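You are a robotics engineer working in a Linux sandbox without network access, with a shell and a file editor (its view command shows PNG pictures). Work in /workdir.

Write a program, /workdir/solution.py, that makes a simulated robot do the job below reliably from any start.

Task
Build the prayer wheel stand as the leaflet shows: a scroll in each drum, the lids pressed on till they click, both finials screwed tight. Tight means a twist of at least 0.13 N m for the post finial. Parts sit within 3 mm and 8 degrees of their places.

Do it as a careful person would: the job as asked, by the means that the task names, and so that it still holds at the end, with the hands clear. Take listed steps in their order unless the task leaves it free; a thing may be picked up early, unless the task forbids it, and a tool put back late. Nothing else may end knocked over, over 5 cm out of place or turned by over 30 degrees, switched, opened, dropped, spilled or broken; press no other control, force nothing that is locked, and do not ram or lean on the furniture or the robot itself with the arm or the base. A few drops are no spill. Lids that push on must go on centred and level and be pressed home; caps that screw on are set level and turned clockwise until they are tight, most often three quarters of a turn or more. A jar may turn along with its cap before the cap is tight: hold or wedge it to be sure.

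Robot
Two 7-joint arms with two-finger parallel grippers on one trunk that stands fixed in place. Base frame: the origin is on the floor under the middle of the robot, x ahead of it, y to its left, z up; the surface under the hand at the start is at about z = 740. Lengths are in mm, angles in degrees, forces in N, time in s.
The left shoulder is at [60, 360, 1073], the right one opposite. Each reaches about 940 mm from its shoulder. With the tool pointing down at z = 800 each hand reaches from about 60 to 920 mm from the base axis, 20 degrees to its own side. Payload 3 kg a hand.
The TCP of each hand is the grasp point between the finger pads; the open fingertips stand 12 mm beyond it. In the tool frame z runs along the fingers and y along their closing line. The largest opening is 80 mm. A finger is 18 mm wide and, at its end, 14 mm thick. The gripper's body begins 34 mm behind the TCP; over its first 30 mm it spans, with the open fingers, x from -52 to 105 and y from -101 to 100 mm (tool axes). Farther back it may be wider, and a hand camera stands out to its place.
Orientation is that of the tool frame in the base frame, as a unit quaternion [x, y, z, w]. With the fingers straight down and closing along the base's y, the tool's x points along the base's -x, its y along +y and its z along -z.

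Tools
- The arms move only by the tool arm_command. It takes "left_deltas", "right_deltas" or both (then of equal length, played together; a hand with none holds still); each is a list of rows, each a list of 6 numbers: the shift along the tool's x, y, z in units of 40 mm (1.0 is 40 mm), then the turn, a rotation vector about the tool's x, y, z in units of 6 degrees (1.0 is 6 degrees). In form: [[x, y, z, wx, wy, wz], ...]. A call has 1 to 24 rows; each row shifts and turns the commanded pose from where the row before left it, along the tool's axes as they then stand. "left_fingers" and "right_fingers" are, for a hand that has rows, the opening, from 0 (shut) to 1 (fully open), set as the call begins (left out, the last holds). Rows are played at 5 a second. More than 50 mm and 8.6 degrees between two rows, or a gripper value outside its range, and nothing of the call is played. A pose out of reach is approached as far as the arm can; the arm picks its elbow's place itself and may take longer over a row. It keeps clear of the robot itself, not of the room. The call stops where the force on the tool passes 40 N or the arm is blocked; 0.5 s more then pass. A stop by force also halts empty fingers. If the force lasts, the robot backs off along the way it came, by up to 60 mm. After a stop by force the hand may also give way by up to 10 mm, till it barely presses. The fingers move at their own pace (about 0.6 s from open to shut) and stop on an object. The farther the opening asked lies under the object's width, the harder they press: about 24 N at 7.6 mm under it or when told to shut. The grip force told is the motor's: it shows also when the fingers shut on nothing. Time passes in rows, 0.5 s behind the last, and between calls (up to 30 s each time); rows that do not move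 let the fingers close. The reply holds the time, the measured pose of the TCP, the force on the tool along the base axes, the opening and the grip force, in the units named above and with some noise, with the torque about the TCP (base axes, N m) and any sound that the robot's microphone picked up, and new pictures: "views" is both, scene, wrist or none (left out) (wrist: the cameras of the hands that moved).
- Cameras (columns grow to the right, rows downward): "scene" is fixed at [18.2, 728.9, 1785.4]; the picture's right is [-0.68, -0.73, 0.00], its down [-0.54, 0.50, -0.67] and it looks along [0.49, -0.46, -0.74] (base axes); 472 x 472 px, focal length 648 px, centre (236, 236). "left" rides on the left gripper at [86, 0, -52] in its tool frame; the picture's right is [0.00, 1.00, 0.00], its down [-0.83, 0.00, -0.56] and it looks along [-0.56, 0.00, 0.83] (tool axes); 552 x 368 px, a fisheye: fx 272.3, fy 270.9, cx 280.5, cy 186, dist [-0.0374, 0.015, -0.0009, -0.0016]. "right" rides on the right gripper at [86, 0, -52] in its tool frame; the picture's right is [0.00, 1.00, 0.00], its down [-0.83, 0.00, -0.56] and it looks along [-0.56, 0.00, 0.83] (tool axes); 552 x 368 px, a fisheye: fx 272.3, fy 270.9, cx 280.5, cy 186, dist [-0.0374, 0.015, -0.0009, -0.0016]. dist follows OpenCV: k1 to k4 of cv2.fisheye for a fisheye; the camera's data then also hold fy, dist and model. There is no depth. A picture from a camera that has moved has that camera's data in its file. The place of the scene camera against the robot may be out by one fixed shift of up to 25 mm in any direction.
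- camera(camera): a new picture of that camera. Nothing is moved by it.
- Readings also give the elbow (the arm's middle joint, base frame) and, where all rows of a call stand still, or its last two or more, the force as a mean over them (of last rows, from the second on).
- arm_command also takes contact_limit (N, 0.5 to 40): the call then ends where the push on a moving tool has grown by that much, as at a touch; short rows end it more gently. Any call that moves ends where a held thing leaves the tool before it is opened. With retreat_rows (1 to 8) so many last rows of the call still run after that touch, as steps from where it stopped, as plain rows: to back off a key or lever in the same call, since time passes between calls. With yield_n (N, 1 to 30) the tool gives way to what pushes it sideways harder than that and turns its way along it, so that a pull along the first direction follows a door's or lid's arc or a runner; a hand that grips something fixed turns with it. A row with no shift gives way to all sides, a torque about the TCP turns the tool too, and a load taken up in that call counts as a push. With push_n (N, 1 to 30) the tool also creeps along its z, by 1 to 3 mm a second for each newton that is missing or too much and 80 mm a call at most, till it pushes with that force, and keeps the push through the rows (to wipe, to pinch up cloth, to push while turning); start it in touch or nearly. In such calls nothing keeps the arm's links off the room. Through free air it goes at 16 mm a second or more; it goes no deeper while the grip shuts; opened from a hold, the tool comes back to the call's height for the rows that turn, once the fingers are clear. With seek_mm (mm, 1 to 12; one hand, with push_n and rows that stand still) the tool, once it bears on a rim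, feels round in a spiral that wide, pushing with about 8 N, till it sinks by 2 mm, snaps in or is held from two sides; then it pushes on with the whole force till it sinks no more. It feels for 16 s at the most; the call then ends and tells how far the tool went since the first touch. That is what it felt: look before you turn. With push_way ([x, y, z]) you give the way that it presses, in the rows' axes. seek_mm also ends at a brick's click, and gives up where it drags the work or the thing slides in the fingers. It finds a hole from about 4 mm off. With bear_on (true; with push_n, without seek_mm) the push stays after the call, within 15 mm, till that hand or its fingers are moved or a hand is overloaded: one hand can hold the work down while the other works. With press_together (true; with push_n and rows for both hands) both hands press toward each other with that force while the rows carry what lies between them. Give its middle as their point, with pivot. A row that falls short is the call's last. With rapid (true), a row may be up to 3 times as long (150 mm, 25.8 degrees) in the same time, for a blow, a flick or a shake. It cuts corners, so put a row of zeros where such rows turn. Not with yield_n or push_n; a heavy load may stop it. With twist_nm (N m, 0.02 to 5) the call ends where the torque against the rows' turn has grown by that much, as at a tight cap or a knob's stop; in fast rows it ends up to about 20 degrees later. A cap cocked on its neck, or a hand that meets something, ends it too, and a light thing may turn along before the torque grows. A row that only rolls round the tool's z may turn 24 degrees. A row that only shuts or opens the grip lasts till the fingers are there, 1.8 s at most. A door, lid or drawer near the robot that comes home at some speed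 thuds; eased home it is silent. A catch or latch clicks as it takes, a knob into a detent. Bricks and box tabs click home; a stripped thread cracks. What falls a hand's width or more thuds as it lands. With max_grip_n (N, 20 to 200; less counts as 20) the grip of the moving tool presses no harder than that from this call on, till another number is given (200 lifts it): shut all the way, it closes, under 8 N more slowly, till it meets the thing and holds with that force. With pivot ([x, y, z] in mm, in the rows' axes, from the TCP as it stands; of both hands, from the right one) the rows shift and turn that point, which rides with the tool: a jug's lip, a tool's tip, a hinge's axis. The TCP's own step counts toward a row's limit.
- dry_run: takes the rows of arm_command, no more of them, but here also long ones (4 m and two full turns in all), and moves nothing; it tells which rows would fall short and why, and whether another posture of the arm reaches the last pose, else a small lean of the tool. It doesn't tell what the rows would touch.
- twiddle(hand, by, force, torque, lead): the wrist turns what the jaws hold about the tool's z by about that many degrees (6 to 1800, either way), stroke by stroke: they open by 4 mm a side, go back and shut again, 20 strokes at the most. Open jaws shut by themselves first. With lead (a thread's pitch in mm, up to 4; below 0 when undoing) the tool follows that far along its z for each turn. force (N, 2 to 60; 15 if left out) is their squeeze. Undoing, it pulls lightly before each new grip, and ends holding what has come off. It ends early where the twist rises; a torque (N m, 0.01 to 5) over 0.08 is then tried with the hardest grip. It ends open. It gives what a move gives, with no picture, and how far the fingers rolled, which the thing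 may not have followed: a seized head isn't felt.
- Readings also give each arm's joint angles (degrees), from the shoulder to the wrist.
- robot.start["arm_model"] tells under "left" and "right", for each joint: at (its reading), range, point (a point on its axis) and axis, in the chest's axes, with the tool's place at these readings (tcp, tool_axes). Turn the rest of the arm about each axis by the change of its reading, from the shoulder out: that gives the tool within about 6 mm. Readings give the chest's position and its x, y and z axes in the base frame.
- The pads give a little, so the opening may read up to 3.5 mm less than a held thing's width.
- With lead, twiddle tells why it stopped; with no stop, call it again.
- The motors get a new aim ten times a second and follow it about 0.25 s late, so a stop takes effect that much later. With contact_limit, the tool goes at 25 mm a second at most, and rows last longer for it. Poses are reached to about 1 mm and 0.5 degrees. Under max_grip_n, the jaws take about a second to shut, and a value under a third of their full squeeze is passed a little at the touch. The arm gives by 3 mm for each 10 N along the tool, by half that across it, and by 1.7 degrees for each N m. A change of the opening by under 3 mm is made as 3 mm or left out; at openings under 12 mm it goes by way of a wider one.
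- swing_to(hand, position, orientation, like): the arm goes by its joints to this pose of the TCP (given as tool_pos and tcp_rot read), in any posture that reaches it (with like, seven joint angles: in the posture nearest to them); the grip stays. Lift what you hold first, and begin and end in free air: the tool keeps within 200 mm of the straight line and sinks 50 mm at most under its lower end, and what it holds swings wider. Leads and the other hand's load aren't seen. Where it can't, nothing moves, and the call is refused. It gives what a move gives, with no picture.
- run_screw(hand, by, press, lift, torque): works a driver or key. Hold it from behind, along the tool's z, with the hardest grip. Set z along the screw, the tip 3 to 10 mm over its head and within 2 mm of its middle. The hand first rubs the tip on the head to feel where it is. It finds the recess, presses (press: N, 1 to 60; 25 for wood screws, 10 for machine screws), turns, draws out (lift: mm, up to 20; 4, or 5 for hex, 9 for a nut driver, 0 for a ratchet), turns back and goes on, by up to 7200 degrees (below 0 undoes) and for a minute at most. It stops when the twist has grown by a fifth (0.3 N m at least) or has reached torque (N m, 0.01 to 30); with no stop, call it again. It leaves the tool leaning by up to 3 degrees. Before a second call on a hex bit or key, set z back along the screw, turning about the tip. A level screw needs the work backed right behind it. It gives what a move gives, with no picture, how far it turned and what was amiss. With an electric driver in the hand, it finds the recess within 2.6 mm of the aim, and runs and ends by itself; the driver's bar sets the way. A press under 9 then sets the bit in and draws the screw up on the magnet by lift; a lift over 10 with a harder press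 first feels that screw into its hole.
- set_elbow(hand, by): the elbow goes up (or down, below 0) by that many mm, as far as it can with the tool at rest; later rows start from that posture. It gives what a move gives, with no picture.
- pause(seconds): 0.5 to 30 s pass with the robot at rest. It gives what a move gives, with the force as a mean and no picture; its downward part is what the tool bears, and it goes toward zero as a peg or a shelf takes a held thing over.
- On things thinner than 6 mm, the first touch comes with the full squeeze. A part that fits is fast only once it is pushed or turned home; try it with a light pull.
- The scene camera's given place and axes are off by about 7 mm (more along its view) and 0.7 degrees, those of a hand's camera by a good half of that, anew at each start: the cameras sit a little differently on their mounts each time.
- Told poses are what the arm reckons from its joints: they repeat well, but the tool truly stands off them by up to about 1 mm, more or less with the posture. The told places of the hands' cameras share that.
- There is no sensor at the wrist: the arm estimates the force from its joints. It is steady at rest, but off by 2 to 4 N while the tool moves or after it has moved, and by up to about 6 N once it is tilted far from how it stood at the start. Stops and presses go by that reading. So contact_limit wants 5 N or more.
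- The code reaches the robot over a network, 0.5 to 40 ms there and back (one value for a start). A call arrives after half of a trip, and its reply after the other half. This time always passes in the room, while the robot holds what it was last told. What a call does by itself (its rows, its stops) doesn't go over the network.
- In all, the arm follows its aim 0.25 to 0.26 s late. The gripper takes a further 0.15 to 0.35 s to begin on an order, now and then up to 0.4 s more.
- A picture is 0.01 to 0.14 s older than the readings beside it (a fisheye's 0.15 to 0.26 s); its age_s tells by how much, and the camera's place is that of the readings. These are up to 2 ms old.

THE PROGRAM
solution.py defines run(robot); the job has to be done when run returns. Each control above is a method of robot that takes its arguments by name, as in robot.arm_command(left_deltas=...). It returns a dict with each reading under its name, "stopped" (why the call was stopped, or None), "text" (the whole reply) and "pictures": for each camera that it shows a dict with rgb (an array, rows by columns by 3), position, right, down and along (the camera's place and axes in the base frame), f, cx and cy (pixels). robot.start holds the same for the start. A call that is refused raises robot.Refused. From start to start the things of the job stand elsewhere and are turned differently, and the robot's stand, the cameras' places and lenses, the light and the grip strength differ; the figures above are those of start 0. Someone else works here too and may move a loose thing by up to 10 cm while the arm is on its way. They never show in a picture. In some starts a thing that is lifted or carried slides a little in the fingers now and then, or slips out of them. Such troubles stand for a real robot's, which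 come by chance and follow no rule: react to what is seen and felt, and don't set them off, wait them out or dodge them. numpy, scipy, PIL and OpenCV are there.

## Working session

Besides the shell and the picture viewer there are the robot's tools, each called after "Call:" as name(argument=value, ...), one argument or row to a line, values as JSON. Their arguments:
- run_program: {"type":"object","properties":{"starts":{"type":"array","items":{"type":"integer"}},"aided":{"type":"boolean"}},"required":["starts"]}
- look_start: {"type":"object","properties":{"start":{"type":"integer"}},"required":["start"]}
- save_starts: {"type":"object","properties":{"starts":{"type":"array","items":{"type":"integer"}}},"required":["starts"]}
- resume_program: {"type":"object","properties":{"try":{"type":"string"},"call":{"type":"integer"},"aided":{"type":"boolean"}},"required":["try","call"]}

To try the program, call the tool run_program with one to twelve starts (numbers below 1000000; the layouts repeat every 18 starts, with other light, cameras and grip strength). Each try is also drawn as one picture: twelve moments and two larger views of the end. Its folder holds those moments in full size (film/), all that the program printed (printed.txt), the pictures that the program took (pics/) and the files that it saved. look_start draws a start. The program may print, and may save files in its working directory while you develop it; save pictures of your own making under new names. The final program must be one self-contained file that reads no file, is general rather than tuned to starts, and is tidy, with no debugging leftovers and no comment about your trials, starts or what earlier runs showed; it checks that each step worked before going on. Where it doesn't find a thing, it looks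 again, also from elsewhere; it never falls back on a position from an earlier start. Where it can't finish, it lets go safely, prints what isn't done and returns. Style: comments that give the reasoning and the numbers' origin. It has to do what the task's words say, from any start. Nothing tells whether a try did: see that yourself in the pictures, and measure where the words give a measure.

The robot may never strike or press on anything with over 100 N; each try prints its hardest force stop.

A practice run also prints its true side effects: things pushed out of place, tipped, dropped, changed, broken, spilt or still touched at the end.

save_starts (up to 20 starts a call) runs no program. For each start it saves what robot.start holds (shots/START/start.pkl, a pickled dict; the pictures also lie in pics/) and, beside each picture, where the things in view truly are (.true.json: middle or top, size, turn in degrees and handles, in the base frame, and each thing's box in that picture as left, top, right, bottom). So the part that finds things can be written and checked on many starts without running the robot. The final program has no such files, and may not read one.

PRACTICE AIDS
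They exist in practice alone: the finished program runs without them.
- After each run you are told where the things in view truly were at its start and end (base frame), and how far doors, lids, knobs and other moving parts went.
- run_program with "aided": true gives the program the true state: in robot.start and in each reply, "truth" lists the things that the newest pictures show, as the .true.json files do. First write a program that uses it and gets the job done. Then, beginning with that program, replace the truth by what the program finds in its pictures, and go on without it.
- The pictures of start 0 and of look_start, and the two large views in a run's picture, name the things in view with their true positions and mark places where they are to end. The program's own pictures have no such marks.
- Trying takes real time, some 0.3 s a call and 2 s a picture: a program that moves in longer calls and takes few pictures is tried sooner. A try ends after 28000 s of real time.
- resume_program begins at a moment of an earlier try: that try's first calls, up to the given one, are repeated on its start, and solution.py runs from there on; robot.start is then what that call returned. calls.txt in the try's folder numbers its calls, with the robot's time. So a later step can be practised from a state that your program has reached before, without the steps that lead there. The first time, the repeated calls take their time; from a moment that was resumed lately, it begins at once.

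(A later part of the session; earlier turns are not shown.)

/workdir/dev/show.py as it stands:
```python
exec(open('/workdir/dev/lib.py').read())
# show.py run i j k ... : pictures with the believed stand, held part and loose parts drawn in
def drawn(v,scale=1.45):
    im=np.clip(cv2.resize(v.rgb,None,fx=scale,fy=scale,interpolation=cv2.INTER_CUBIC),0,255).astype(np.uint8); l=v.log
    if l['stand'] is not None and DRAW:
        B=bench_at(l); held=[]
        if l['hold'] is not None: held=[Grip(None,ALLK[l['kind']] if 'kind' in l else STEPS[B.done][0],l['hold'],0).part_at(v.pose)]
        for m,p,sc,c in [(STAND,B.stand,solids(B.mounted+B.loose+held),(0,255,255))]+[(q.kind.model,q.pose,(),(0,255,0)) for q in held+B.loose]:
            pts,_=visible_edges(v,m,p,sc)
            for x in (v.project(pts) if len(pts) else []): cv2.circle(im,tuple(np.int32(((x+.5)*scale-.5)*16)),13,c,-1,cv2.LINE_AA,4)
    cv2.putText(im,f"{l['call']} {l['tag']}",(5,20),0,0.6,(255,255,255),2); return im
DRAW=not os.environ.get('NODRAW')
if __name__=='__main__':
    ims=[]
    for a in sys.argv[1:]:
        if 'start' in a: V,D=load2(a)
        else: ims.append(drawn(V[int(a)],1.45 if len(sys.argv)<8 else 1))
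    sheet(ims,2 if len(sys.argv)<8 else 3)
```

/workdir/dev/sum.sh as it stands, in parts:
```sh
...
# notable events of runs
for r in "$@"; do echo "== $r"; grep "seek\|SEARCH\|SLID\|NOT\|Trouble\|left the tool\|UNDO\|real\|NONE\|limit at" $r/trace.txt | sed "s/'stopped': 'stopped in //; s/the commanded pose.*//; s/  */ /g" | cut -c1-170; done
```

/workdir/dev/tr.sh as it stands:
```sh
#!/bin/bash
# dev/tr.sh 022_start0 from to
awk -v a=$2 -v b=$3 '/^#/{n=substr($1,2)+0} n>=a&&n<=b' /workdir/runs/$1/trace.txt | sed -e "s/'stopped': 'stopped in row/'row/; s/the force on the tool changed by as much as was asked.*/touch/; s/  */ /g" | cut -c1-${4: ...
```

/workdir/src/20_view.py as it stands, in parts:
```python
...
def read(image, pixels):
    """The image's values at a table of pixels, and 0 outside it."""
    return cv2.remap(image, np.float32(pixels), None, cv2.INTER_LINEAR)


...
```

```bash
cd /workdir && for s in 16 9 13; do grep -h twiddle runs/024_start$s/trace.txt | sed "s/'hand': 'left', //; s/'force': 20, //; s/  */ /g; s/the twist at the wrist rose to the torque asked for/ROSE/; s/ F \[[^]]*\]//; s/'//g; s/, lead: 1.0//" | grep -v "rolled: \(10\|900\)...0\|rolled: 900" | cut -c1-150 | head -$([ $s = 16 ] && echo 14 || echo 7); done; grep "lid.*left \[\|taken" runs/024_start3/trace.txt | sed -n '12,24p' | cut -c1-150; dev/tr.sh 024_start3 304 360 150 | grep take; python3 dev/show.py 024_start13 97 024_start16 129 135 024_start3 133 024_start9 94
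```

```text
#517 twiddle {by: 1080, torque: 0.17} [648.6 226.5 873.6] op 37.9 {stopped: ROSE, fingers rolled: 210.0, strokes: 4}
#518 twiddle {by: 40, torque: 0.22} [648.6 226.5 873.7] op 38.9 {stopped: ROSE, fingers rolled: 2.0, strokes: 2}
#519 twiddle {by: -10, torque: 0.13} [648.5 226.3 873.7] op 37.9 {stopped: ROSE, strokes: 2}
#520 twiddle {by: -10, torque: 0.15} [648.5 226.1 873.7] op 38.2 {fingers rolled: -10.0, strokes: 2}
#521 twiddle {by: 1080, torque: 0.17} [648.5 226.2 873.7] op 37.9 {stopped: ROSE, fingers rolled: 10.0, strokes: 2}
#522 twiddle {by: 40, torque: 0.22} [648.5 226.2 873.7] op 37.9 {stopped: ROSE, strokes: 2}
#572 twiddle {hand: right, by: 1080, torque: 0.17} [649.9 -24.4 877.5] op 39.4 {stopped: ROSE, fingers rolled: 312.0, strokes: 4}
#573 twiddle {hand: right, by: 40, torque: 0.22} [649.6 -24.0 877.6] op 37.9 {fingers rolled: 40.0, strokes: 1}
#574 twiddle {hand: right, by: -10, torque: 0.13} [649.8 -23.2 877.2] op 39.4 {stopped: ROSE, strokes: 2}
#575 twiddle {hand: right, by: -10, torque: 0.15} [649.6 -23.3 877.2] op 38.4 {fingers rolled: -10.0, strokes: 1}
#576 twiddle {hand: right, by: 1080, torque: 0.17} [649.6 -23.0 877.1] op 38.4 {stopped: ROSE, fingers rolled: 12.0, strokes: 2}
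#577 twiddle {hand: right, by: 40, torque: 0.22} [649.3 -23.4 877.2] op 38.4 {stopped: ROSE, fingers rolled: 1.0, strokes: 2}
#392 twiddle {by: 1080, torque: 0.17} [648.9 375.0 878.0] op 39.4 {fingers rolled: 990.0, strokes: 7}
#393 twiddle {by: 1080, torque: 0.17} [648.6 375.1 876.2] op 40.2 {fingers rolled: 940.0, strokes: 6}
#394 twiddle {by: 1080, torque: 0.17} [648.5 375.4 876.3] op 39.4 {stopped: ROSE, fingers rolled: 249.0, strokes: 4}
#395 twiddle {by: 40, torque: 0.22} [648.3 376.2 876.6] op 38.2 {stopped: ROSE, fingers rolled: 1.0, strokes: 2}
#396 twiddle {by: -10, torque: 0.13} [648.2 376.1 876.4] op 38.2 {stopped: ROSE, fingers rolled: -1.0, strokes: 2}
#397 twiddle {by: -10, torque: 0.15} [648.3 375.9 876.4] op 38.2 {stopped: ROSE, strokes: 2}
#398 twiddle {by: -10, torque: 0.17} [648.2 375.8 876.5] op 38.2 {fingers rolled: -10.0, strokes: 1}
#435 twiddle {by: 1080, torque: 0.17} [748.8 373.5 879.7] op 39.7 {stopped: ROSE, fingers rolled: 269.0, strokes: 4}
#436 twiddle {by: 40, torque: 0.22} [748.7 373.8 879.6] op 37.7 {stopped: ROSE, fingers rolled: 1.0, strokes: 2}
#437 twiddle {by: -10, torque: 0.13} [748.7 374.0 879.7] op 37.7 {stopped: ROSE, strokes: 2}
#438 twiddle {by: -10, torque: 0.15} [748.4 374.0 879.7] op 37.7 {stopped: ROSE, strokes: 2}
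#439 twiddle {by: -10, torque: 0.17} [746.9 373.6 878.4] op 37.4 {stopped: ROSE, strokes: 2}
#440 twiddle {by: -10, torque: 0.19} [746.9 373.7 878.4] op 40.3 {fingers rolled: -10.0, strokes: 1}
#441 twiddle {by: 1080, torque: 0.17} [746.7 373.7 878.5] op 39.4 {stopped: ROSE, fingers rolled: 22.0, strokes: 2}
#255  take lid [473.4 -249.6 740.1 0.0 0.0] left [-95 0]  t 460
#301  take lid [473.4 -249.5 740.1 0.0 0.0] left [-95 0]  t 536
#350    taken op 18.0 miss [0.5 0.8 -0.2 0.3] j [11 26 -8 139 12 15 -48]
#367  take lid [473.3 -249.5 740.1 0.0 0.0] left [-95 0]  t 633
#374    taken op 18.0 miss [-0.2 0.4 0.8 0.2] j [59 57 -4 75 4 48 -41]
#399    taken op 17.0 miss [0.3 -0.8 -0.4 -0.0] j [19 43 -21 107 26 34 -58]
#425    taken op 31.9 miss [-0.1 0.9 0.0 0.2] j [58 34 -24 131 38 22 -103]
#444    taken op 24.7 miss [-0.5 0.0 -0.5 0.0] j [66 54 -25 90 30 42 -77]
#456    taken op 24.5 miss [-0.2 -0.1 -0.3 0.2] j [86 59 -34 104 63 5 -8]
#468    taken op 25.2 miss [-0.2 0.4 -0.5 0.0] j [67 54 -25 91 30 42 -71]
#496    taken op 29.0 miss [-0.3 -0.2 -0.7 -0.1] j [36 71 15 54 -17 57 -12]
#522    taken op 24.5 miss [0.4 0.1 0.6 0.0] j [128 -79 -114 109 -53 59 -89]
#539    taken op 25.2 miss [0.4 0.1 0.3 -0.2] j [34 72 23 53 -26 59 -175]
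#344 take lid [537.7 -349.9 740.1 0.0 0.0] right [40 0] t 589
#350 taken op 18.0 miss [0.5 0.8 -0.2 0.3] j [11 26 -8 139 12 15 -48]
```

```bash
cd /workdir && cat dev/t18.py | head -40; cat > dev/t31.py <<'E'
exec(open('/workdir/dev/t18.py').read().split('\nfor ')[0])
E

```

```text
exec(open('/workdir/dev/lib.py').read())
BN=pickle.load(open('/workdir/dev/benches.pkl','rb'))
def bench_of(s,tilt=90):
    st,lf,loose,room=BN[s]; B=Bench([FakeHand('left'),FakeHand('right')]); B.table=740.3; B.stand,B.leaflet,B.room=st,lf,room
    B.loose=[Part(ALLK[n],p.copy()) for n,p in loose]
    for p in B.loose:
        if p.kind is FINIAL: p.pose[4]=tilt; p.pose[2]=740.3+FINIAL.foot_height(tilt)
    B.map=TableMap.__new__(TableMap); B.map.grid=level_grid(*WORKSPACE,2.,740.3)
    return B
def draw(B,pose=None,op=40):
    im=np.uint8(np.clip(B.room*1.0,0,120))[...,None].repeat(3,2).copy(); g=B.map.grid.reshape(-1,3)*[1,1,0]
    for b in B.blocks(): im[(gaps(g,b[None])[:,0]==0).reshape(im.shape[:2])]=(255,min(255,int(b[7]-740)*2),0)
    for p in B.loose:
        if p.lying: q=(p.point(36)[:2]-WORKSPACE[0])/2; cv2.circle(im,(int(q[1]),int(q[0])),2,(0,255,255),-1)
    return im[::-1,::-1]
def simulate(B):
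    out=[];tmax=0;t0=time.time()
    for i,(kind,at) in enumerate(STEPS):
        B.done=i; txt=kind.name[:3]+':'
        for n in range(9):
            t=time.time()
            try: pick,pose=B.next_move()
            except Trouble: txt+='FAIL'+str([p.pose[:2].round() for p in B.loose if p.kind is kind]); B.loose.remove([p for p in B.loose if p.kind is kind][0]); break
            tmax=max(tmax,time.time()-t)
            h=pick.hand; g=B.gap(h,pick.pose,pick.opening,B.blocks(pick.part)); k=pick.part.kind; grip=pick.grip(pick.pose)
            txt+=('' if k is kind else '{'+k.name[:3]+'}')+h.name[0].upper()+(f'{pick.lean:+.0f}' if pick.lean else '')+(f'~{abs(wrap(pick.yaw-pick.part.pose[3],180)):.0f}' if pick.askew else '')+(f'[{g:.0f}]' if g<6 else '')
            B.route(h,at_height(pick.pose,pick.pose[2]+50),pick.opening,None); h.aim=pick.pose
            B.loose.remove(pick.part)
            if pose is None:
                seat=B.seat(kind,at); goal=grip.pose_for(make_pose(at_height(seat.pose,740+kind.pin+26)[:3],B.mounting_yaw(h,seat))); B.route(h,goal,kind.width,grip); h.aim=goal
                break
            B.route(h,at_height(pose,pose[2]+25),k.width,grip); h.aim=pose
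            p=grip.part_at(pose); txt+=f'>({p.pose[0]:.0f},{p.pose[1]:.0f})'
            B.loose.append(Part(k,np.r_[p.pose[:2],740.3+k.foot_height(p.pose[4]),p.pose[3:]] if p.lying else make_pose((*p.pose[:2],740.3),p.pose[3])))
        else: txt+='LOOP'; B.loose.remove([p for p in B.loose if p.kind is kind][0])
        out.append(txt)
    return out,tmax,time.time()-t0
if __name__=='__main__':
    for s in eval(sys.argv[1]):
        B=bench_of(s,int(sys.argv[2]))
```

```bash
cd /workdir && ls src dev runs | head -120 && wc -l src/*.py
```

```text
dev:
base.py
benches.pkl
cal.py
collect.py
ed.py
lay2.py
layouts.py
leaf.png
lib.py
m.png
m0.png
m1.png
m2.png
mech.py
mkbench.py
mont.py
mounts.pkl
r1.py
r2.py
r3.py
r4.py
r5.py
scenes0.png
scenes1.png
show.py
sum.sh
t1.py
t10.py
t11.py
t12.py
t13.py
t14.py
t15.py
t16.py
t17.py
t18.py
t19.py
t2.py
t20.py
t21.py
t22.py
t23.py
t24.py
t25.py
t26.py
t27.py
t28.py
t29.py
t3.py
t30.py
t31.py
t4.py
t5.py
t6.py
t7.py
t8.py
t9.py
tr.sh
wrap.py

runs:
002_start1
003_start0
004_start0
005_start0
006_start0
007_start0
008_start0
008_start11
009_start1
009_start10
009_start13
009_start14
009_start16
009_start4
009_start7
009_start8
010_start0
011_start0
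012_start0
013_start0
014_start0
015_start0
016_start0
017_start0
018_start0
019_start0
020_start12
020_start15
020_start17
020_start2
020_start3
020_start5
020_start6
020_start9
021_start0
022_start0
022_start1
022_start2
022_start4
023_start2
023_start5
024_start13
024_start16
024_start3
024_start9

src:
10_motion.py
20_view.py
25_shapes.py
30_parts.py
40_plan.py
50_find.py
60_bench.py
70_job.py
90_main.py
  152 src/10_motion.py
  168 src/20_view.py
  123 src/25_shapes.py
   98 src/30_parts.py
   64 src/40_plan.py
  166 src/50_find.py
  238 src/60_bench.py
  299 src/70_job.py
    8 src/90_main.py
 1316 total
```

```bash
cd /workdir && cat src/10_motion.py src/20_view.py src/25_shapes.py
```

```text
"""Builds the prayer wheel stand of the leaflet with two arms and their hand cameras.

Lengths are in mm, angles in degrees, forces in N. A pose is [x, y, z, yaw, lean, roll].
"""
from copy import copy
from dataclasses import dataclass
from functools import cached_property, partial, reduce
from itertools import combinations, islice, product

import cv2
import numpy as np
from scipy.optimize import least_squares
from scipy.spatial.transform import Rotation

UP = np.array([0.0, 0.0, 1.0])
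FINGERS_DOWN = np.diag([-1.0, 1.0, -1.0])
# Corners of a finger's tip and shank, y counted from the pad's face, as one hand sees the other.
FINGER_BLOCKS = [np.array([[x, y, z] for z, half, *faces in levels for x in (-half, half) for y in faces], float)
                 for levels in (((12, 9.5, -0.5, 14), (-7, 10, -0.5, 14)), ((-7, 10, 6, 14), (-22, 11, 13, 25)),
                                ((-22, 11, 13, 25), (-36, 11, 12, 27)))]


class Trouble(Exception):
    """A step did not work; the caller may look again and repeat it."""


def turn(axis, angle):
    return Rotation.from_euler(axis, angle, degrees=True).as_matrix()


def wrap(angle, period=360.0):
    return (angle + period / 2) % period - period / 2


def heading(angle):
    return np.array([np.cos(np.radians(angle)), np.sin(np.radians(angle)), 0.0])


def bearing(vector):
    return np.degrees(np.arctan2(vector[1], vector[0]))


def axes_of(pose):
    return turn("ZYX", [pose[3], -pose[4], pose[5]])


def tool_axes(pose):
    """Yaw 0 has the camera on the robot's side; a lean over 0 lowers the camera."""
    return axes_of(pose) @ FINGERS_DOWN


def make_pose(point, yaw, lean=0.0, roll=0.0):
    return np.array([*point, yaw, lean, roll], float)


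def box(*spans):
    return np.stack(np.meshgrid(*spans, indexing="ij"), -1).astype(float)


def at_height(pose, z):
    return np.r_[pose[:2], z, pose[3:]]


def shifted(pose, shift):
    return np.r_[pose[:3] + shift, pose[3:]]


class Hand:
    """One arm. It keeps the commanded pose, because rows count from that, not from the reading."""

    def __init__(self, robot, name):
        self.robot, self.name = robot, name
        self.side = 1 if name == "left" else -1
        self.shoulder = np.array([60.0, 360.0 * self.side, 1073.0])
        self.mount = np.zeros(6)  # how the camera truly sits against its told place
        self.follow(robot.start)
        self.home = self.pose

    def note(self, reply):
        self.reply = reply
        point, self.joints = np.array(reply[self.name + "_tool_pos"]), np.array(reply[self.name + "_joint angles"])
        axes = Rotation.from_quat(reply[self.name + "_tcp_rot"]).as_matrix()
        yaw, pitch, roll = Rotation.from_matrix(axes @ FINGERS_DOWN).as_euler("ZYX", degrees=True)
        wound = bearing(point - self.shoulder) + self.side * self.joints[6]  # tells whole turns apart
        self.pose = make_pose(point, wound + wrap(yaw - wound), -pitch, roll)
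        self.opening = reply[self.name + "_opening"]

    def follow(self, reply):
        """For calls in which the robot finds its own way: the next rows count from where it ended."""
        self.note(reply)
        self.aim = self.pose.copy()

    def rows(self, path, step, swing):
        """Rows along straight legs through the poses of the path, and the pose after each row."""
        rows, poses, last = [], [], self.aim
        for goal in path:
            leg, start = goal - last, last
            count = int(np.ceil(max(np.linalg.norm(leg[:3]) / step, np.abs(leg[3:]).sum() / swing, 1)))
            for i in range(1, count + 1):
                pose, axes = start + leg * i / count, tool_axes(last)
                spin = Rotation.from_matrix(axes.T @ tool_axes(pose)).as_rotvec(degrees=True)
                rows.append(np.r_[axes.T @ (pose - last)[:3] / 40, spin / 6].tolist())
                poses.append(pose)
                last = pose
        return rows, poses

    def play(self, path, step=40.0, opening=None, rest=0, **options):
        """Plays the path; tells whether it ran to its end without a stop."""
        rows, poses = self.rows(list(path) + [path[-1]] * rest, step, 8.0)
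        if opening is not None:
            options[self.name + "_fingers"] = opening / 80
        for i in range(0, len(rows), 24):
            reply = self.robot.arm_command(**{self.name + "_deltas": rows[i:i + 24]}, **options)
            self.aim = poses[:i + 24][-1].copy()
            self.note(reply)
            if reply["stopped"]:
                self.follow(reply)
                return False
        return True

    def move(self, *path, **options):
        """A move through free air that has to arrive."""
        for _ in range(3):
            if not self.play(path, **options):
                raise Trouble(f"the {self.name} hand was stopped: {self.reply['stopped']}")
            miss = self.pose - self.aim
            if np.linalg.norm(miss[:3]) < 1.6 and np.abs(miss[3:]).max() < 0.7:
                # The arm lands round its aim at random, so a share of each miss cures any drift.
                self.aim += 0.2 * miss
                return
            self.aim, path = self.pose.copy(), path[-1:]
        if np.linalg.norm(miss[:3]) > 3 or np.abs(miss[3:]).max() > 1.5:
            raise Trouble(f"the {self.name} hand does not get there")

    def lower(self, goal):
        """A slow move that ends at a touch; 7 N is just over the error of the force reading."""
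        return self.play([goal], step=5, contact_limit=7)

    def push(self, force, **options):
        """Pushes along the fingers; tells what was heard."""
        self.play([self.aim], rest=5, push_n=force, **options)
        self.follow(self.reply)
        return self.reply.get("heard")

    def fingers(self, opening):
        """Sets the opening; the order takes up to 0.75 s to begin and 0.6 s to run."""
        self.play([self.aim], opening=opening, rest=6)

    def look(self):
        """A picture at rest: the fisheye's pictures are up to 0.26 s older than the readings."""
        self.play([self.aim], rest=1, views="wrist")
        return View(self.reply["pictures"][self.name], self.mount, self.pose, self.opening)


# ---------------------------------------------------------------- pictures

class View:
    """A hand camera's picture, with the pose and the opening of the hand that took it."""

    def __init__(self, picture, mount, pose, opening):
        self.picture, self.pose, self.opening = picture, pose, opening
        self.rgb = np.asarray(picture["rgb"], np.float32)
        self.focal = np.array([picture["f"], picture["fy"]])
        self.centre = np.array([picture["cx"], picture["cy"]])
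        self.lens = np.r_[np.array(picture["dist"])[::-1], 1.0]
        self.remount(mount)

    def remount(self, mount):
        """Corrects the told camera by a shift and a turn, both in its own axes."""
        told = np.array([self.picture[key] for key in ("right", "down", "along")], float)
        self.origin = np.array(self.picture["position"], float) + mount[:3] @ told
        self.axes = Rotation.from_rotvec(mount[3:6], degrees=True).as_matrix().T @ told

    def project(self, points):
        local = (points - self.origin) @ self.axes.T
        radius = np.hypot(local[..., 0], local[..., 1])
        angle = np.minimum(np.arctan2(radius, local[..., 2]), 1.5)
        scale = angle * np.polyval(self.lens, angle ** 2) / np.maximum(radius, 1e-9)
        return self.centre + self.focal * local[..., :2] * scale[..., None]

    def cast(self, pixels, z):
        """Where the rays of these pixels meet the level z."""
        flat = (pixels - self.centre) / self.focal
        bent = np.maximum(np.linalg.norm(flat, axis=-1), 1e-9)
        angle = bent
        for _ in range(6):
            angle = bent / np.polyval(self.lens, angle ** 2)
        rays = np.concatenate([flat * (np.sin(angle) / bent)[..., None], np.cos(angle)[..., None]], -1) @ self.axes
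        return self.origin + rays * ((z - self.origin[2]) / np.minimum(rays[..., 2], -1e-3))[..., None]

    def coarseness(self, points):
        """The length that a pixel covers on a level surface at these points."""
        rays = self.origin - points
        return (rays ** 2).sum(-1) / np.maximum(rays[..., 2], 1) / self.focal[0]

    @cached_property
    def clear(self):
        """The pixels that show the room: inside the lens's circle, off the frame and the gripper."""
        v, u = np.indices(self.rgb.shape[:2])
        du, dv = u - self.centre[0], v - self.centre[1]
        hidden = np.uint8((np.hypot(du, dv) > 274) | (dv > 180 - (du / 42) ** 2) | (u * v == 0) | (u == u.max()))
        for side in (1, -1):
            for corners in FINGER_BLOCKS:
                corners = (corners + [0, self.opening / 2, 0]) * [1, side, 1]
                outline = cv2.convexHull(np.float32(self.project(self.pose[:3] + corners @ tool_axes(self.pose).T)))
                cv2.fillConvexPoly(hidden, np.int32(np.round(outline)), 1)
        return np.float32(cv2.dilate(hidden, np.ones((5, 5))) == 0)

    @cached_property
    def smooth(self):
        return blur(self.rgb, 0.7)

    @cached_property
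    def contrast(self):
        """Products of the colour slopes (xx, xy, yy), levelled so that all clear edges count alike; in three blurs."""
        dv, du = np.gradient(self.smooth, axis=(0, 1))
        products = np.dstack([(du * du).sum(2), (du * dv).sum(2), (dv * dv).sum(2)])
        power = products[..., 0] + products[..., 2]
        products *= (self.clear / (0.5 * power + 0.5 * blur(power, 1.5) + 40))[..., None]
        return [products, blur(products, 1.2), blur(products, 2.5)]

    @cached_property
    def tone(self):
        """Logs of red/green, green/blue and brightness, each counted from the table's wood.

        The wood is the commonest colour near (0.25, 0.42), so it takes out cast and exposure."""
        logs = np.log(self.smooth + 6)
        tone = logs @ np.float32([[1, 0, 0.3], [-1, 1, 0.5], [0, -1, 0.2]])
        shown = tone[::3, ::3][self.clear[::3, ::3] > 0]
        wood = np.array([0.25, 0.42, 5.0])
        for window in (0.25, 0.15, 0.08, 0.08):
            near = shown[np.abs(shown - wood)[:, :2].max(1) < window]
            wood = np.median(near, axis=0) if len(near) else wood
        return tone - np.float32(wood)

    @cached_property
    def colours(self):
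        """Masks of the kit's colours; the bounds lie midway between their measured tones."""
        red, yellow, light = self.tone.transpose(2, 0, 1)
        masks = {"wood": (np.abs(red) < 0.08) & (np.abs(yellow) < 0.12),
                 "white": (red < -0.11) & (yellow < -0.12) & (light > -0.6),
                 "lacquer": (red > -0.06) & (yellow < -0.1),
                 "gold": (red > -0.35) & (red < 0.42) & (yellow > 0.15),
                 "copper": (red > 0.3) & (yellow > -0.08)}
        return {name: np.float32(mask) for name, mask in masks.items()}


def read(image, pixels):
    """The image's values at a table of pixels, and 0 outside it."""
    return cv2.remap(image, np.float32(pixels), None, cv2.INTER_LINEAR)


def blur(image, sigma):
    return cv2.GaussianBlur(image, (0, 0), sigma)


def level_grid(low, high, step, z):
    x, y = np.meshgrid(np.arange(low[0], high[0], step), np.arange(low[1], high[1], step), indexing="ij")
    return np.dstack([x, y, np.full(x.shape, z)])


def wood_grain(view, grid):
    """The grain of the bare table on a level grid, and where the view shows it sharply."""
    bare = np.uint8((np.abs(view.tone[..., :2]) < [0.09, 0.13]).all(2))
    bare = cv2.erode(cv2.morphologyEx(bare, cv2.MORPH_CLOSE, np.ones((3, 3))), np.ones((5, 5))) * view.clear
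    pixels = view.project(grid)
    known = np.float32((read(bare, pixels) > 0.99) & (view.coarseness(grid) < 1.9))
    shade = read(np.log(view.rgb.mean(2) + 4), pixels) * known
    fine, broad = (blur(shade, sigma) / (blur(known, sigma) + 1e-3) for sigma in (1, 4))
    return (fine - broad) * known, known


def match_patch(first, second, cell, half, span):
    """The shift of a patch from one image to the other, and a weight that knows along which way it is sure."""
    def cut(image, size):
        return image[cell[0] - size:cell[0] + size, cell[1] - size:cell[1] + size]

    if min(cut(first[1], half).mean(), cut(second[1], half).mean()) < 0.97:
        return None
    score = cv2.matchTemplate(cut(second[0], half + span), cut(first[0], half), cv2.TM_CCOEFF_NORMED)
    u, v = np.unravel_index(score.argmax(), score.shape)
    if score[u, v] < 0.6 or min(u, v) == 0 or max(u, v) == 2 * span:
        return None
    peak = score[u - 1:u + 2, v - 1:v + 2]
    mixed = (peak[2, 2] + peak[0, 0] - peak[0, 2] - peak[2, 0]) / 4
    bend = -np.array([[peak[:, 1] @ [1, -2, 1], mixed], [mixed, peak[1] @ [1, -2, 1]]])
    if np.linalg.eigvalsh(bend)[0] < 0.02:
        return None
    slope = np.array([peak[2, 1] - peak[0, 1], peak[1, 2] - peak[1, 0]]) / 2
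    return np.linalg.solve(bend, slope) + [u - span, v - span], np.linalg.cholesky(bend / 0.1)


def calibrate(views):
    """The camera's true mount and the table's height: with them the grain agrees in all views."""
    values = np.r_[np.zeros(6), 740.0]
    middle = np.mean([view.cast(view.centre, 740.0) for view in views], axis=0)
    for half, span, slack in ((24, 14, 1.5), (16, 4, 0.4), (16, 3, 0.4)):
        grid = level_grid(middle - 240, middle + 240, 1.0, values[6])
        grains = [wood_grain(view, grid) for view in views]
        owners, pixels, weights = [], [], []
        for i, j in combinations(range(len(views)), 2):
            for cell in product(range(40, 440, 32), repeat=2):
                if found := match_patch(grains[i], grains[j], cell, half, span):
                    owners.append((i, j))
                    pixels.append((views[i].project(grid[cell]), views[j].project(grid[cell] + [*found[0], 0])))
                    weights.append(found[1])
        if len(owners) < 40:
            raise Trouble("too little of the table's grain is seen")
        owners, pixels = np.array(owners), np.array(pixels)

        def misses(values):
            spots = np.zeros(pixels.shape)
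            for i, view in enumerate(views):
                view.remount(values)
                spots[owners == i] = view.cast(pixels[owners == i], values[6])[:, :2]
            return np.einsum("nij,ni->nj", weights, spots[:, 0] - spots[:, 1]).ravel()

        values = least_squares(misses, values, loss="cauchy", f_scale=slack).x
        misses(values)
    return values[:6], values[6]


# ---------------------------------------------------------------- fitting shapes to pictures

class Turned:
    """A solid turned about z from a profile of (height, radius); rims are its visible circles."""

    def __init__(self, profile, rims):
        self.profile, self.rims = np.array(profile, float), rims
        self.extent = np.hypot(*self.profile.T).max()

    def contains(self, points):
        radius = np.interp(points[..., 2], *self.profile.T, left=0, right=0)
        return np.hypot(points[..., 0], points[..., 1]) < radius - 0.5

    def curves(self, eye):
        for height, radius in self.rims:
            angles = np.linspace(0, 2 * np.pi, int(14 + 2 * radius))
            yield np.c_[radius * np.cos(angles), radius * np.sin(angles), np.full(len(angles), height)]
        # Each cone of the profile ends, as seen, along the two lines where the rays graze it.
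        for low, high in zip(self.profile, self.profile[1:]):
            rise, flare = high - low
            cosine = (low[1] - flare / max(rise, 1e-3) * (low[0] - eye[2])) / np.hypot(*eye[:2])
            if abs(cosine) < 1:
                height, radius = np.linspace(low, high, int(2 + np.hypot(rise, flare) / 3)).T
                for angle in np.arctan2(eye[1], eye[0]) + np.arccos(cosine) * np.array([-1, 1]):
                    yield np.c_[radius * np.cos(angle), radius * np.sin(angle), height]


class Slab:
    """A box that stands on the origin."""

    def __init__(self, length, width, height):
        self.corners = box((-length / 2, length / 2), (-width / 2, width / 2), (0, height))
        self.extent = np.linalg.norm(self.corners[1, 1, 1])

    def contains(self, points):
        return ((points > self.corners[0, 0, 0] + 0.5) & (points < self.corners[1, 1, 1] - 0.5)).all(-1)

    def curves(self, eye):
        for axis in range(3):
            for start, end in np.moveaxis(self.corners, axis, 2).reshape(4, 2, 3):
                yield np.linspace(start, end, int(3 + np.linalg.norm(end - start) / 5))


def placed(model, pose):
    """A model is a list of (shape, offset); this gives each shape's origin and axes in the room."""
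    axes = axes_of(pose)
    return [(shape, pose[:3] + axes @ offset, axes) for shape, offset in model]


def visible_edges(view, model, pose, screens):
    """Points on the model's edges that the view shows, and the edges' normals in the picture."""
    solids = placed(model, pose)
    ends = np.hstack([np.stack([curve[:-1], curve[1:]]) @ axes.T + origin for shape, origin, axes in solids
                      for curve in shape.curves((view.origin - origin) @ axes)])
    points, (first, second) = ends.mean(0), view.project(ends)
    shown = read(view.clear, (first + second)[None] / 2)[0] > 0.99
    points, along = points[shown], (second - first)[shown]
    lengths = np.linalg.norm(view.origin - points, axis=1)[:, None]
    rays = (view.origin - points) / lengths
    walk = points[:, None] + np.minimum(np.r_[np.geomspace(1, 24, 16), 30:300:6], lengths)[..., None] * rays[:, None]
    shown = np.ones(len(points), bool)
    for shape, origin, axes in solids + list(screens):
        near = shown & (np.linalg.norm(np.cross(origin - points, rays), axis=1) < shape.extent)
        shown[near] = ~shape.contains((walk[near] - origin) @ axes).any(1)
    normals = along[:, ::-1] * [1, -1] / np.maximum(np.linalg.norm(along, axis=1), 1e-6)[:, None]
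    return points[shown], normals[shown]


def sample_edges(views, model, pose, ways, screens):
    """Per view: the edge points' pixels, their normals, and how far a step of each way shifts them."""
    for view in views:
        points, normals = visible_edges(view, model, pose, screens)
        if len(points) > 5:
            pixels, local = view.project(points), (points - pose[:3]) @ axes_of(pose)
            moved = np.array([view.project(near[:3] + local @ axes_of(near).T) for near in pose + ways / 10])
            yield view, pixels, normals, 10 * (moved - pixels).transpose(1, 0, 2)


def search(views, model, pose, ways, screens=()):
    """The pose, within one step of each way, whose edges lie on the most contrast; and that score."""
    samples = [(view, *(values[::len(values) // 200 + 1] for values in rest))
               for view, *rest in sample_edges(views, model, pose, ways, screens)]
    if not samples:
        return pose, 0.0
    leaders, dice = np.zeros((1, len(ways))), np.random.default_rng(0)
    for size, level in ((1, 2), (0.35, 1), (0.15, 1), (0.05, 0)):
        steps = dice.choice(leaders, 100 * len(ways) ** 2)
        steps = np.clip(steps + size * dice.uniform(-1, 1, steps.shape), -1, 1)
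        merits = []
        for view, pixels, normals, shifts in samples:
            products = read(view.contrast[level], pixels[:, None] + steps @ shifts)
            merits.append((products @ (normals[:, [0, 0, 1]] * normals[:, [0, 1, 1]] * [1, 2, 1])[..., None])[..., 0])
        scores = np.vstack(merits).mean(0)
        leaders = steps[np.argsort(-scores)[:25]]
    return pose + leaders[0] @ ways, scores.max()


def refine(views, model, pose, ways, screens=()):
    """Least squares on the nearest edges, within one step of each way; with the share of edges that were found."""
    offsets, gone, share = np.arange(-4, 4.1, 0.5), np.zeros(len(ways)), 0.0
    for slack in (1.5, 0.8, 0.6):
        slopes, contrasts = [], []
        for view, pixels, normals, shifts in sample_edges(views, model, pose, ways, screens):
            line = pixels[:, None] + offsets[:, None] * normals[:, None]
            before, after = (read(view.smooth, line + side * normals[:, None]) for side in (-0.7, 0.7))
            contrasts.append(np.linalg.norm(after - before, axis=2) * read(view.clear, line))
            slopes.append((shifts @ normals[..., None])[..., 0])
        if not slopes:
            break
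        slopes, contrasts = np.vstack(slopes), np.vstack(contrasts)
        peak = 1 + (contrasts * np.exp(-offsets ** 2 / 12))[:, 1:-1].argmax(1)
        left, top, right = (contrasts[np.arange(len(peak)), peak + i] for i in (-1, 0, 1))
        misses = offsets[peak] + 0.25 * np.clip((right - left) / np.maximum(2 * top - left - right, 1e-3), -2, 2)

        def residuals(step):
            return np.r_[np.sqrt(top / (top + 12)) * (slopes @ step - misses), 0.5 * step]

        step = least_squares(residuals, 0 * gone, bounds=(-1 - gone, 1 - gone), loss="cauchy", f_scale=slack).x
        pose, gone = pose + step @ ways, np.clip(gone + step, -0.99, 0.99)
        share = np.mean((top > 6) & (np.abs(slopes @ step - misses) < 1.2))
    return pose, share
```

```bash
cd /workdir && cat src/30_parts.py src/40_plan.py
```

```text
# ---------------------------------------------------------------- the kit

@dataclass(eq=False)
class Kind:
    """A kind of part. Heights count from its foot; all sizes were measured on the kit by camera."""
    name: str
    model: list
    size: tuple  # half length, half width, height
    face: tuple  # what shows it from above: colour, height, and the gap to where that colour has ended
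    tips: float  # height of the fingertips in a grip from above
    width: float  # what the fingers close on
    seat: float  # height of its foot over the table in the finished stand
    pin: float  # height of the tip of the pin that it goes over
    rests: tuple = ()  # leans at which it can lie on its side

    @cached_property
    def hull(self):
        length, width, height = self.size
        return shell(box((-length, length), (-width, width), (0, height)), 12)

    @property
    def long(self):
        return self.size[0] > self.size[1]

    def foot_height(self, lean):
        """How high the foot's middle is when the part touches the table at this lean."""
        if self.long:
            return self.size[0] * abs(np.sin(np.radians(lean)))
        height, radius = self.model[0][0].profile.T
        return np.max(radius * abs(np.sin(np.radians(lean))) - height * np.cos(np.radians(lean)))


def turned(profile, rims, along=(0.0,)):
    return [(Turned(profile, rims), np.array([x, 0.0, 0.0])) for x in along]


AXLE_TIP, STUD_TIP, POST_TOP, BASE_TOP = 116.0, 129.5, 105.7, 21.0
AXLES, POSTS = (-72.0, 0.0, 72.0), (-125.0, 125.0)  # along the base, left to right as the leaflet draws it
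# The base's edges are rounded, so its outline is a little inside its 300 by 90 mm.
STAND = [(Slab(298.4, 88.5, 20.6), np.zeros(3))] + turned(
    [(22, 2.5), (115, 2.5), (AXLE_TIP, 1)], [(115.3, 2)], AXLES) + turned(
    [(22, 11), (30, 11), (33, 8.5), (60, 11), (88, 8), (98, 10.8), (POST_TOP, 10.8), (105.8, 2.7), (STUD_TIP, 2.7)],
    [(POST_TOP, 10.8), (STUD_TIP, 2.7)], POSTS)

RING = Kind("ring", turned([(0, 10.6), (9, 10.7)], [(9, 10.7), (9, 3.1)]),
            (11, 11, 9), ("white", 9, 3), 1.5, 21, 22, AXLE_TIP)
# A drum is open, so it counts as solid only up to just under its scroll's top.
DRUMS = tuple(Kind(colour + " drum", turned([(0, 26.4), (43, 26.4)], [(0, 26.5), (50, 26.5), (50, 23.4)]),
                   (26.5, 26.5, 50), ("copper", 49, 4), 33, 53, 31, AXLE_TIP, (90,))
              for colour in ("blue", "red", "green"))
SCROLL = Kind("scroll", turned([(0, 19.6), (40, 19.6)], [(1.8, 19.7), (19.3, 19.7), (20.7, 19.7), (38.4, 19.7),
                                                       (40, 19.7), (40, 3.9)]),
              (20, 20, 40), ("white", 40, 3), 25, 39, 35, AXLE_TIP, (90,))
LID = Kind("lid", turned([(0, 22.5), (5.5, 22.5), (5.6, 27), (7.8, 27), (14.5, 8.8), (25.4, 8.8)],
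                         [(7.5, 27), (25.4, 8.6), (25.4, 3.5)]),
           (27, 27, 25), ("gold", 9, 3), 15, 18, 76, AXLE_TIP)
BEAM = Kind("beam", [(Slab(294, 32, 14), np.zeros(3))] + turned([(0, 0)], [(14, 4)], AXLES + POSTS),
            (147, 16, 14), ("lacquer", 14, 3), 1.5, 32, POST_TOP, STUD_TIP)
FINIAL = Kind("finial", turned([(0, 12.3), (13.4, 13), (18.8, 6.4), (23.4, 9), (27.9, 4.2), (36.5, 0.8)],
                               [(0, 12.3), (13.4, 13), (23.4, 9)]),
              (13, 13, 36), ("gold", 12, 9), 2.5, 25, 119.7, STUD_TIP, (90, 112))

# The leaflet's steps 2 to 7: which part goes where along the base.
STEPS = ([(RING, at) for at in AXLES] + list(zip(DRUMS, AXLES)) + [(SCROLL, at) for at in AXLES]
         + [(LID, at) for at in AXLES] + [(BEAM, 0.0)] + [(FINIAL, at) for at in POSTS])


@dataclass(eq=False)
class Part:
    """A part, the pose of its foot, and the share of its edges that the pictures showed."""
    kind: Kind
    pose: np.ndarray
    share: float = 0.0

    @property
    def lying(self):
        return abs(self.pose[4]) > 45

    def point(self, height):
        return self.pose[:3] + axes_of(self.pose)[:, 2] * height

    @property
    def middle(self):
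        return self.point(self.kind.size[2] / 2)

    @property
    def hull(self):
        return self.pose[:3] + self.kind.hull @ axes_of(self.pose).T

    @property
    def block(self):
        length, width, height = self.kind.size
        top = self.hull[:, 2].max()
        if self.lying or self.kind.long:
            return block(self.middle, top, 0, (height / 2 if self.lying else length, width), self.pose[3])
        return block(self.middle, top, width)


# ---------------------------------------------------------------- clearance and reach

def block(centre, top, radius, half=(0.0, 0.0), yaw=0.0):
    """An obstacle: an upright prism whose footprint is a box grown by a radius."""
    return np.array([centre[0], centre[1], *heading(yaw)[:2], *half, radius, top])


def gaps(points, blocks):
    """The distance of each point from each block."""
    x, y = (points[:, None, i] - blocks[:, i] for i in (0, 1))
    along = np.maximum(np.abs(x * blocks[:, 2] + y * blocks[:, 3]) - blocks[:, 4], 0)
    across = np.maximum(np.abs(y * blocks[:, 2] - x * blocks[:, 3]) - blocks[:, 5], 0)
    return np.hypot(np.maximum(np.hypot(along, across) - blocks[:, 6], 0),
                    np.maximum(points[:, None, 2] - blocks[:, 7], 0))


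def shell(corners, spacing):
    """Points on the faces of a solid with eight corners."""
    corners = np.reshape(corners, (2, 2, 2, 3))
    counts = [int(np.linalg.norm(np.diff(corners, axis=i), axis=-1).max() / spacing) + 2 for i in range(3)]
    weights = [np.linspace([1, 0], [0, 1], count) for count in counts]
    face = np.ones(counts, bool)
    face[1:-1, 1:-1, 1:-1] = False
    return np.einsum("ai,bj,ck,ijkd->abcd", *weights, corners)[face]


FINGER = np.vstack([shell(corners, 7) for corners in FINGER_BLOCKS])
CAMERA = shell(box((-14, 14), (-14, 14), (-14, 14)) @ turn("y", -34).T + [92, 0, -65], 12)
FLANGE = [44 * heading(angle) - depth * UP for angle in range(0, 360, 15) for depth in range(106, 160, 10)]
# With the gripper's body, its plug, its camera's stick and the flange's lobe, all in the tool frame.
BODY = np.vstack([CAMERA, FLANGE] + [shell(box(*spans), 12) for spans in (
    ((-24, 24), (-102, 102), (-100, -34)), ((-52, -24), (-17, 17), (-80, -42)), ((24, 80), (-10, 10), (-100, -66)),
    ((-28, 28), (30, 90), (-150, -110)))])


def wrist(hand, pose):
    """The wrist's middle lies 207 mm behind the TCP and 88 mm aside, towards the shoulder (arm_model)."""
    along = tool_axes(pose)[:, 2]
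    behind = pose[:3] - 207 * along
    aside = np.cross(along, np.cross(hand.shoulder - behind, along))
    return behind, behind + 88 * aside / np.linalg.norm(aside)


def strain(hand, pose):
    """Over 0 where the arm would be too long, too short or at the end of its last joint."""
    length = np.linalg.norm(wrist(hand, pose)[1] - hand.shoulder)
    twist = hand.side * (pose[3] - bearing(pose[:3] - hand.shoulder))
    # Upper arm and forearm span 719 mm at most; the last joint runs from -209 to 119 degrees.
    return max(length - 704, 260 - length, twist - 100, -190 - twist)


def clearance(hand, pose, opening, blocks, table):
    """The least gap round the hand. The body's gaps count 6 mm less, as it should pass wider."""
    fingers = np.vstack([FINGER + [0, width / 2, 0] for width in np.atleast_1d(opening)])
    behind, middle = wrist(hand, pose)
    forearm = middle + (hand.shoulder + 250 * UP - middle) * np.linspace(0, 0.4, 5)[:, None]
    points = np.vstack([pose[:3] + np.vstack([fingers, fingers * [1, -1, 1], BODY]) @ tool_axes(pose).T,
                        behind, (behind + middle) / 2, forearm])
    padding = np.repeat([0.0, 6.0, 55.0, 62.0], [2 * len(fingers), len(BODY), 2, 5])
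    over_table = (points[:, 2] - table - padding)[2 * len(fingers):].min() + 12
    near = blocks[gaps(pose[None, :3], blocks)[0] < 330]
    return min((gaps(points, near) - padding[:, None]).min(initial=99.0), over_table)
```

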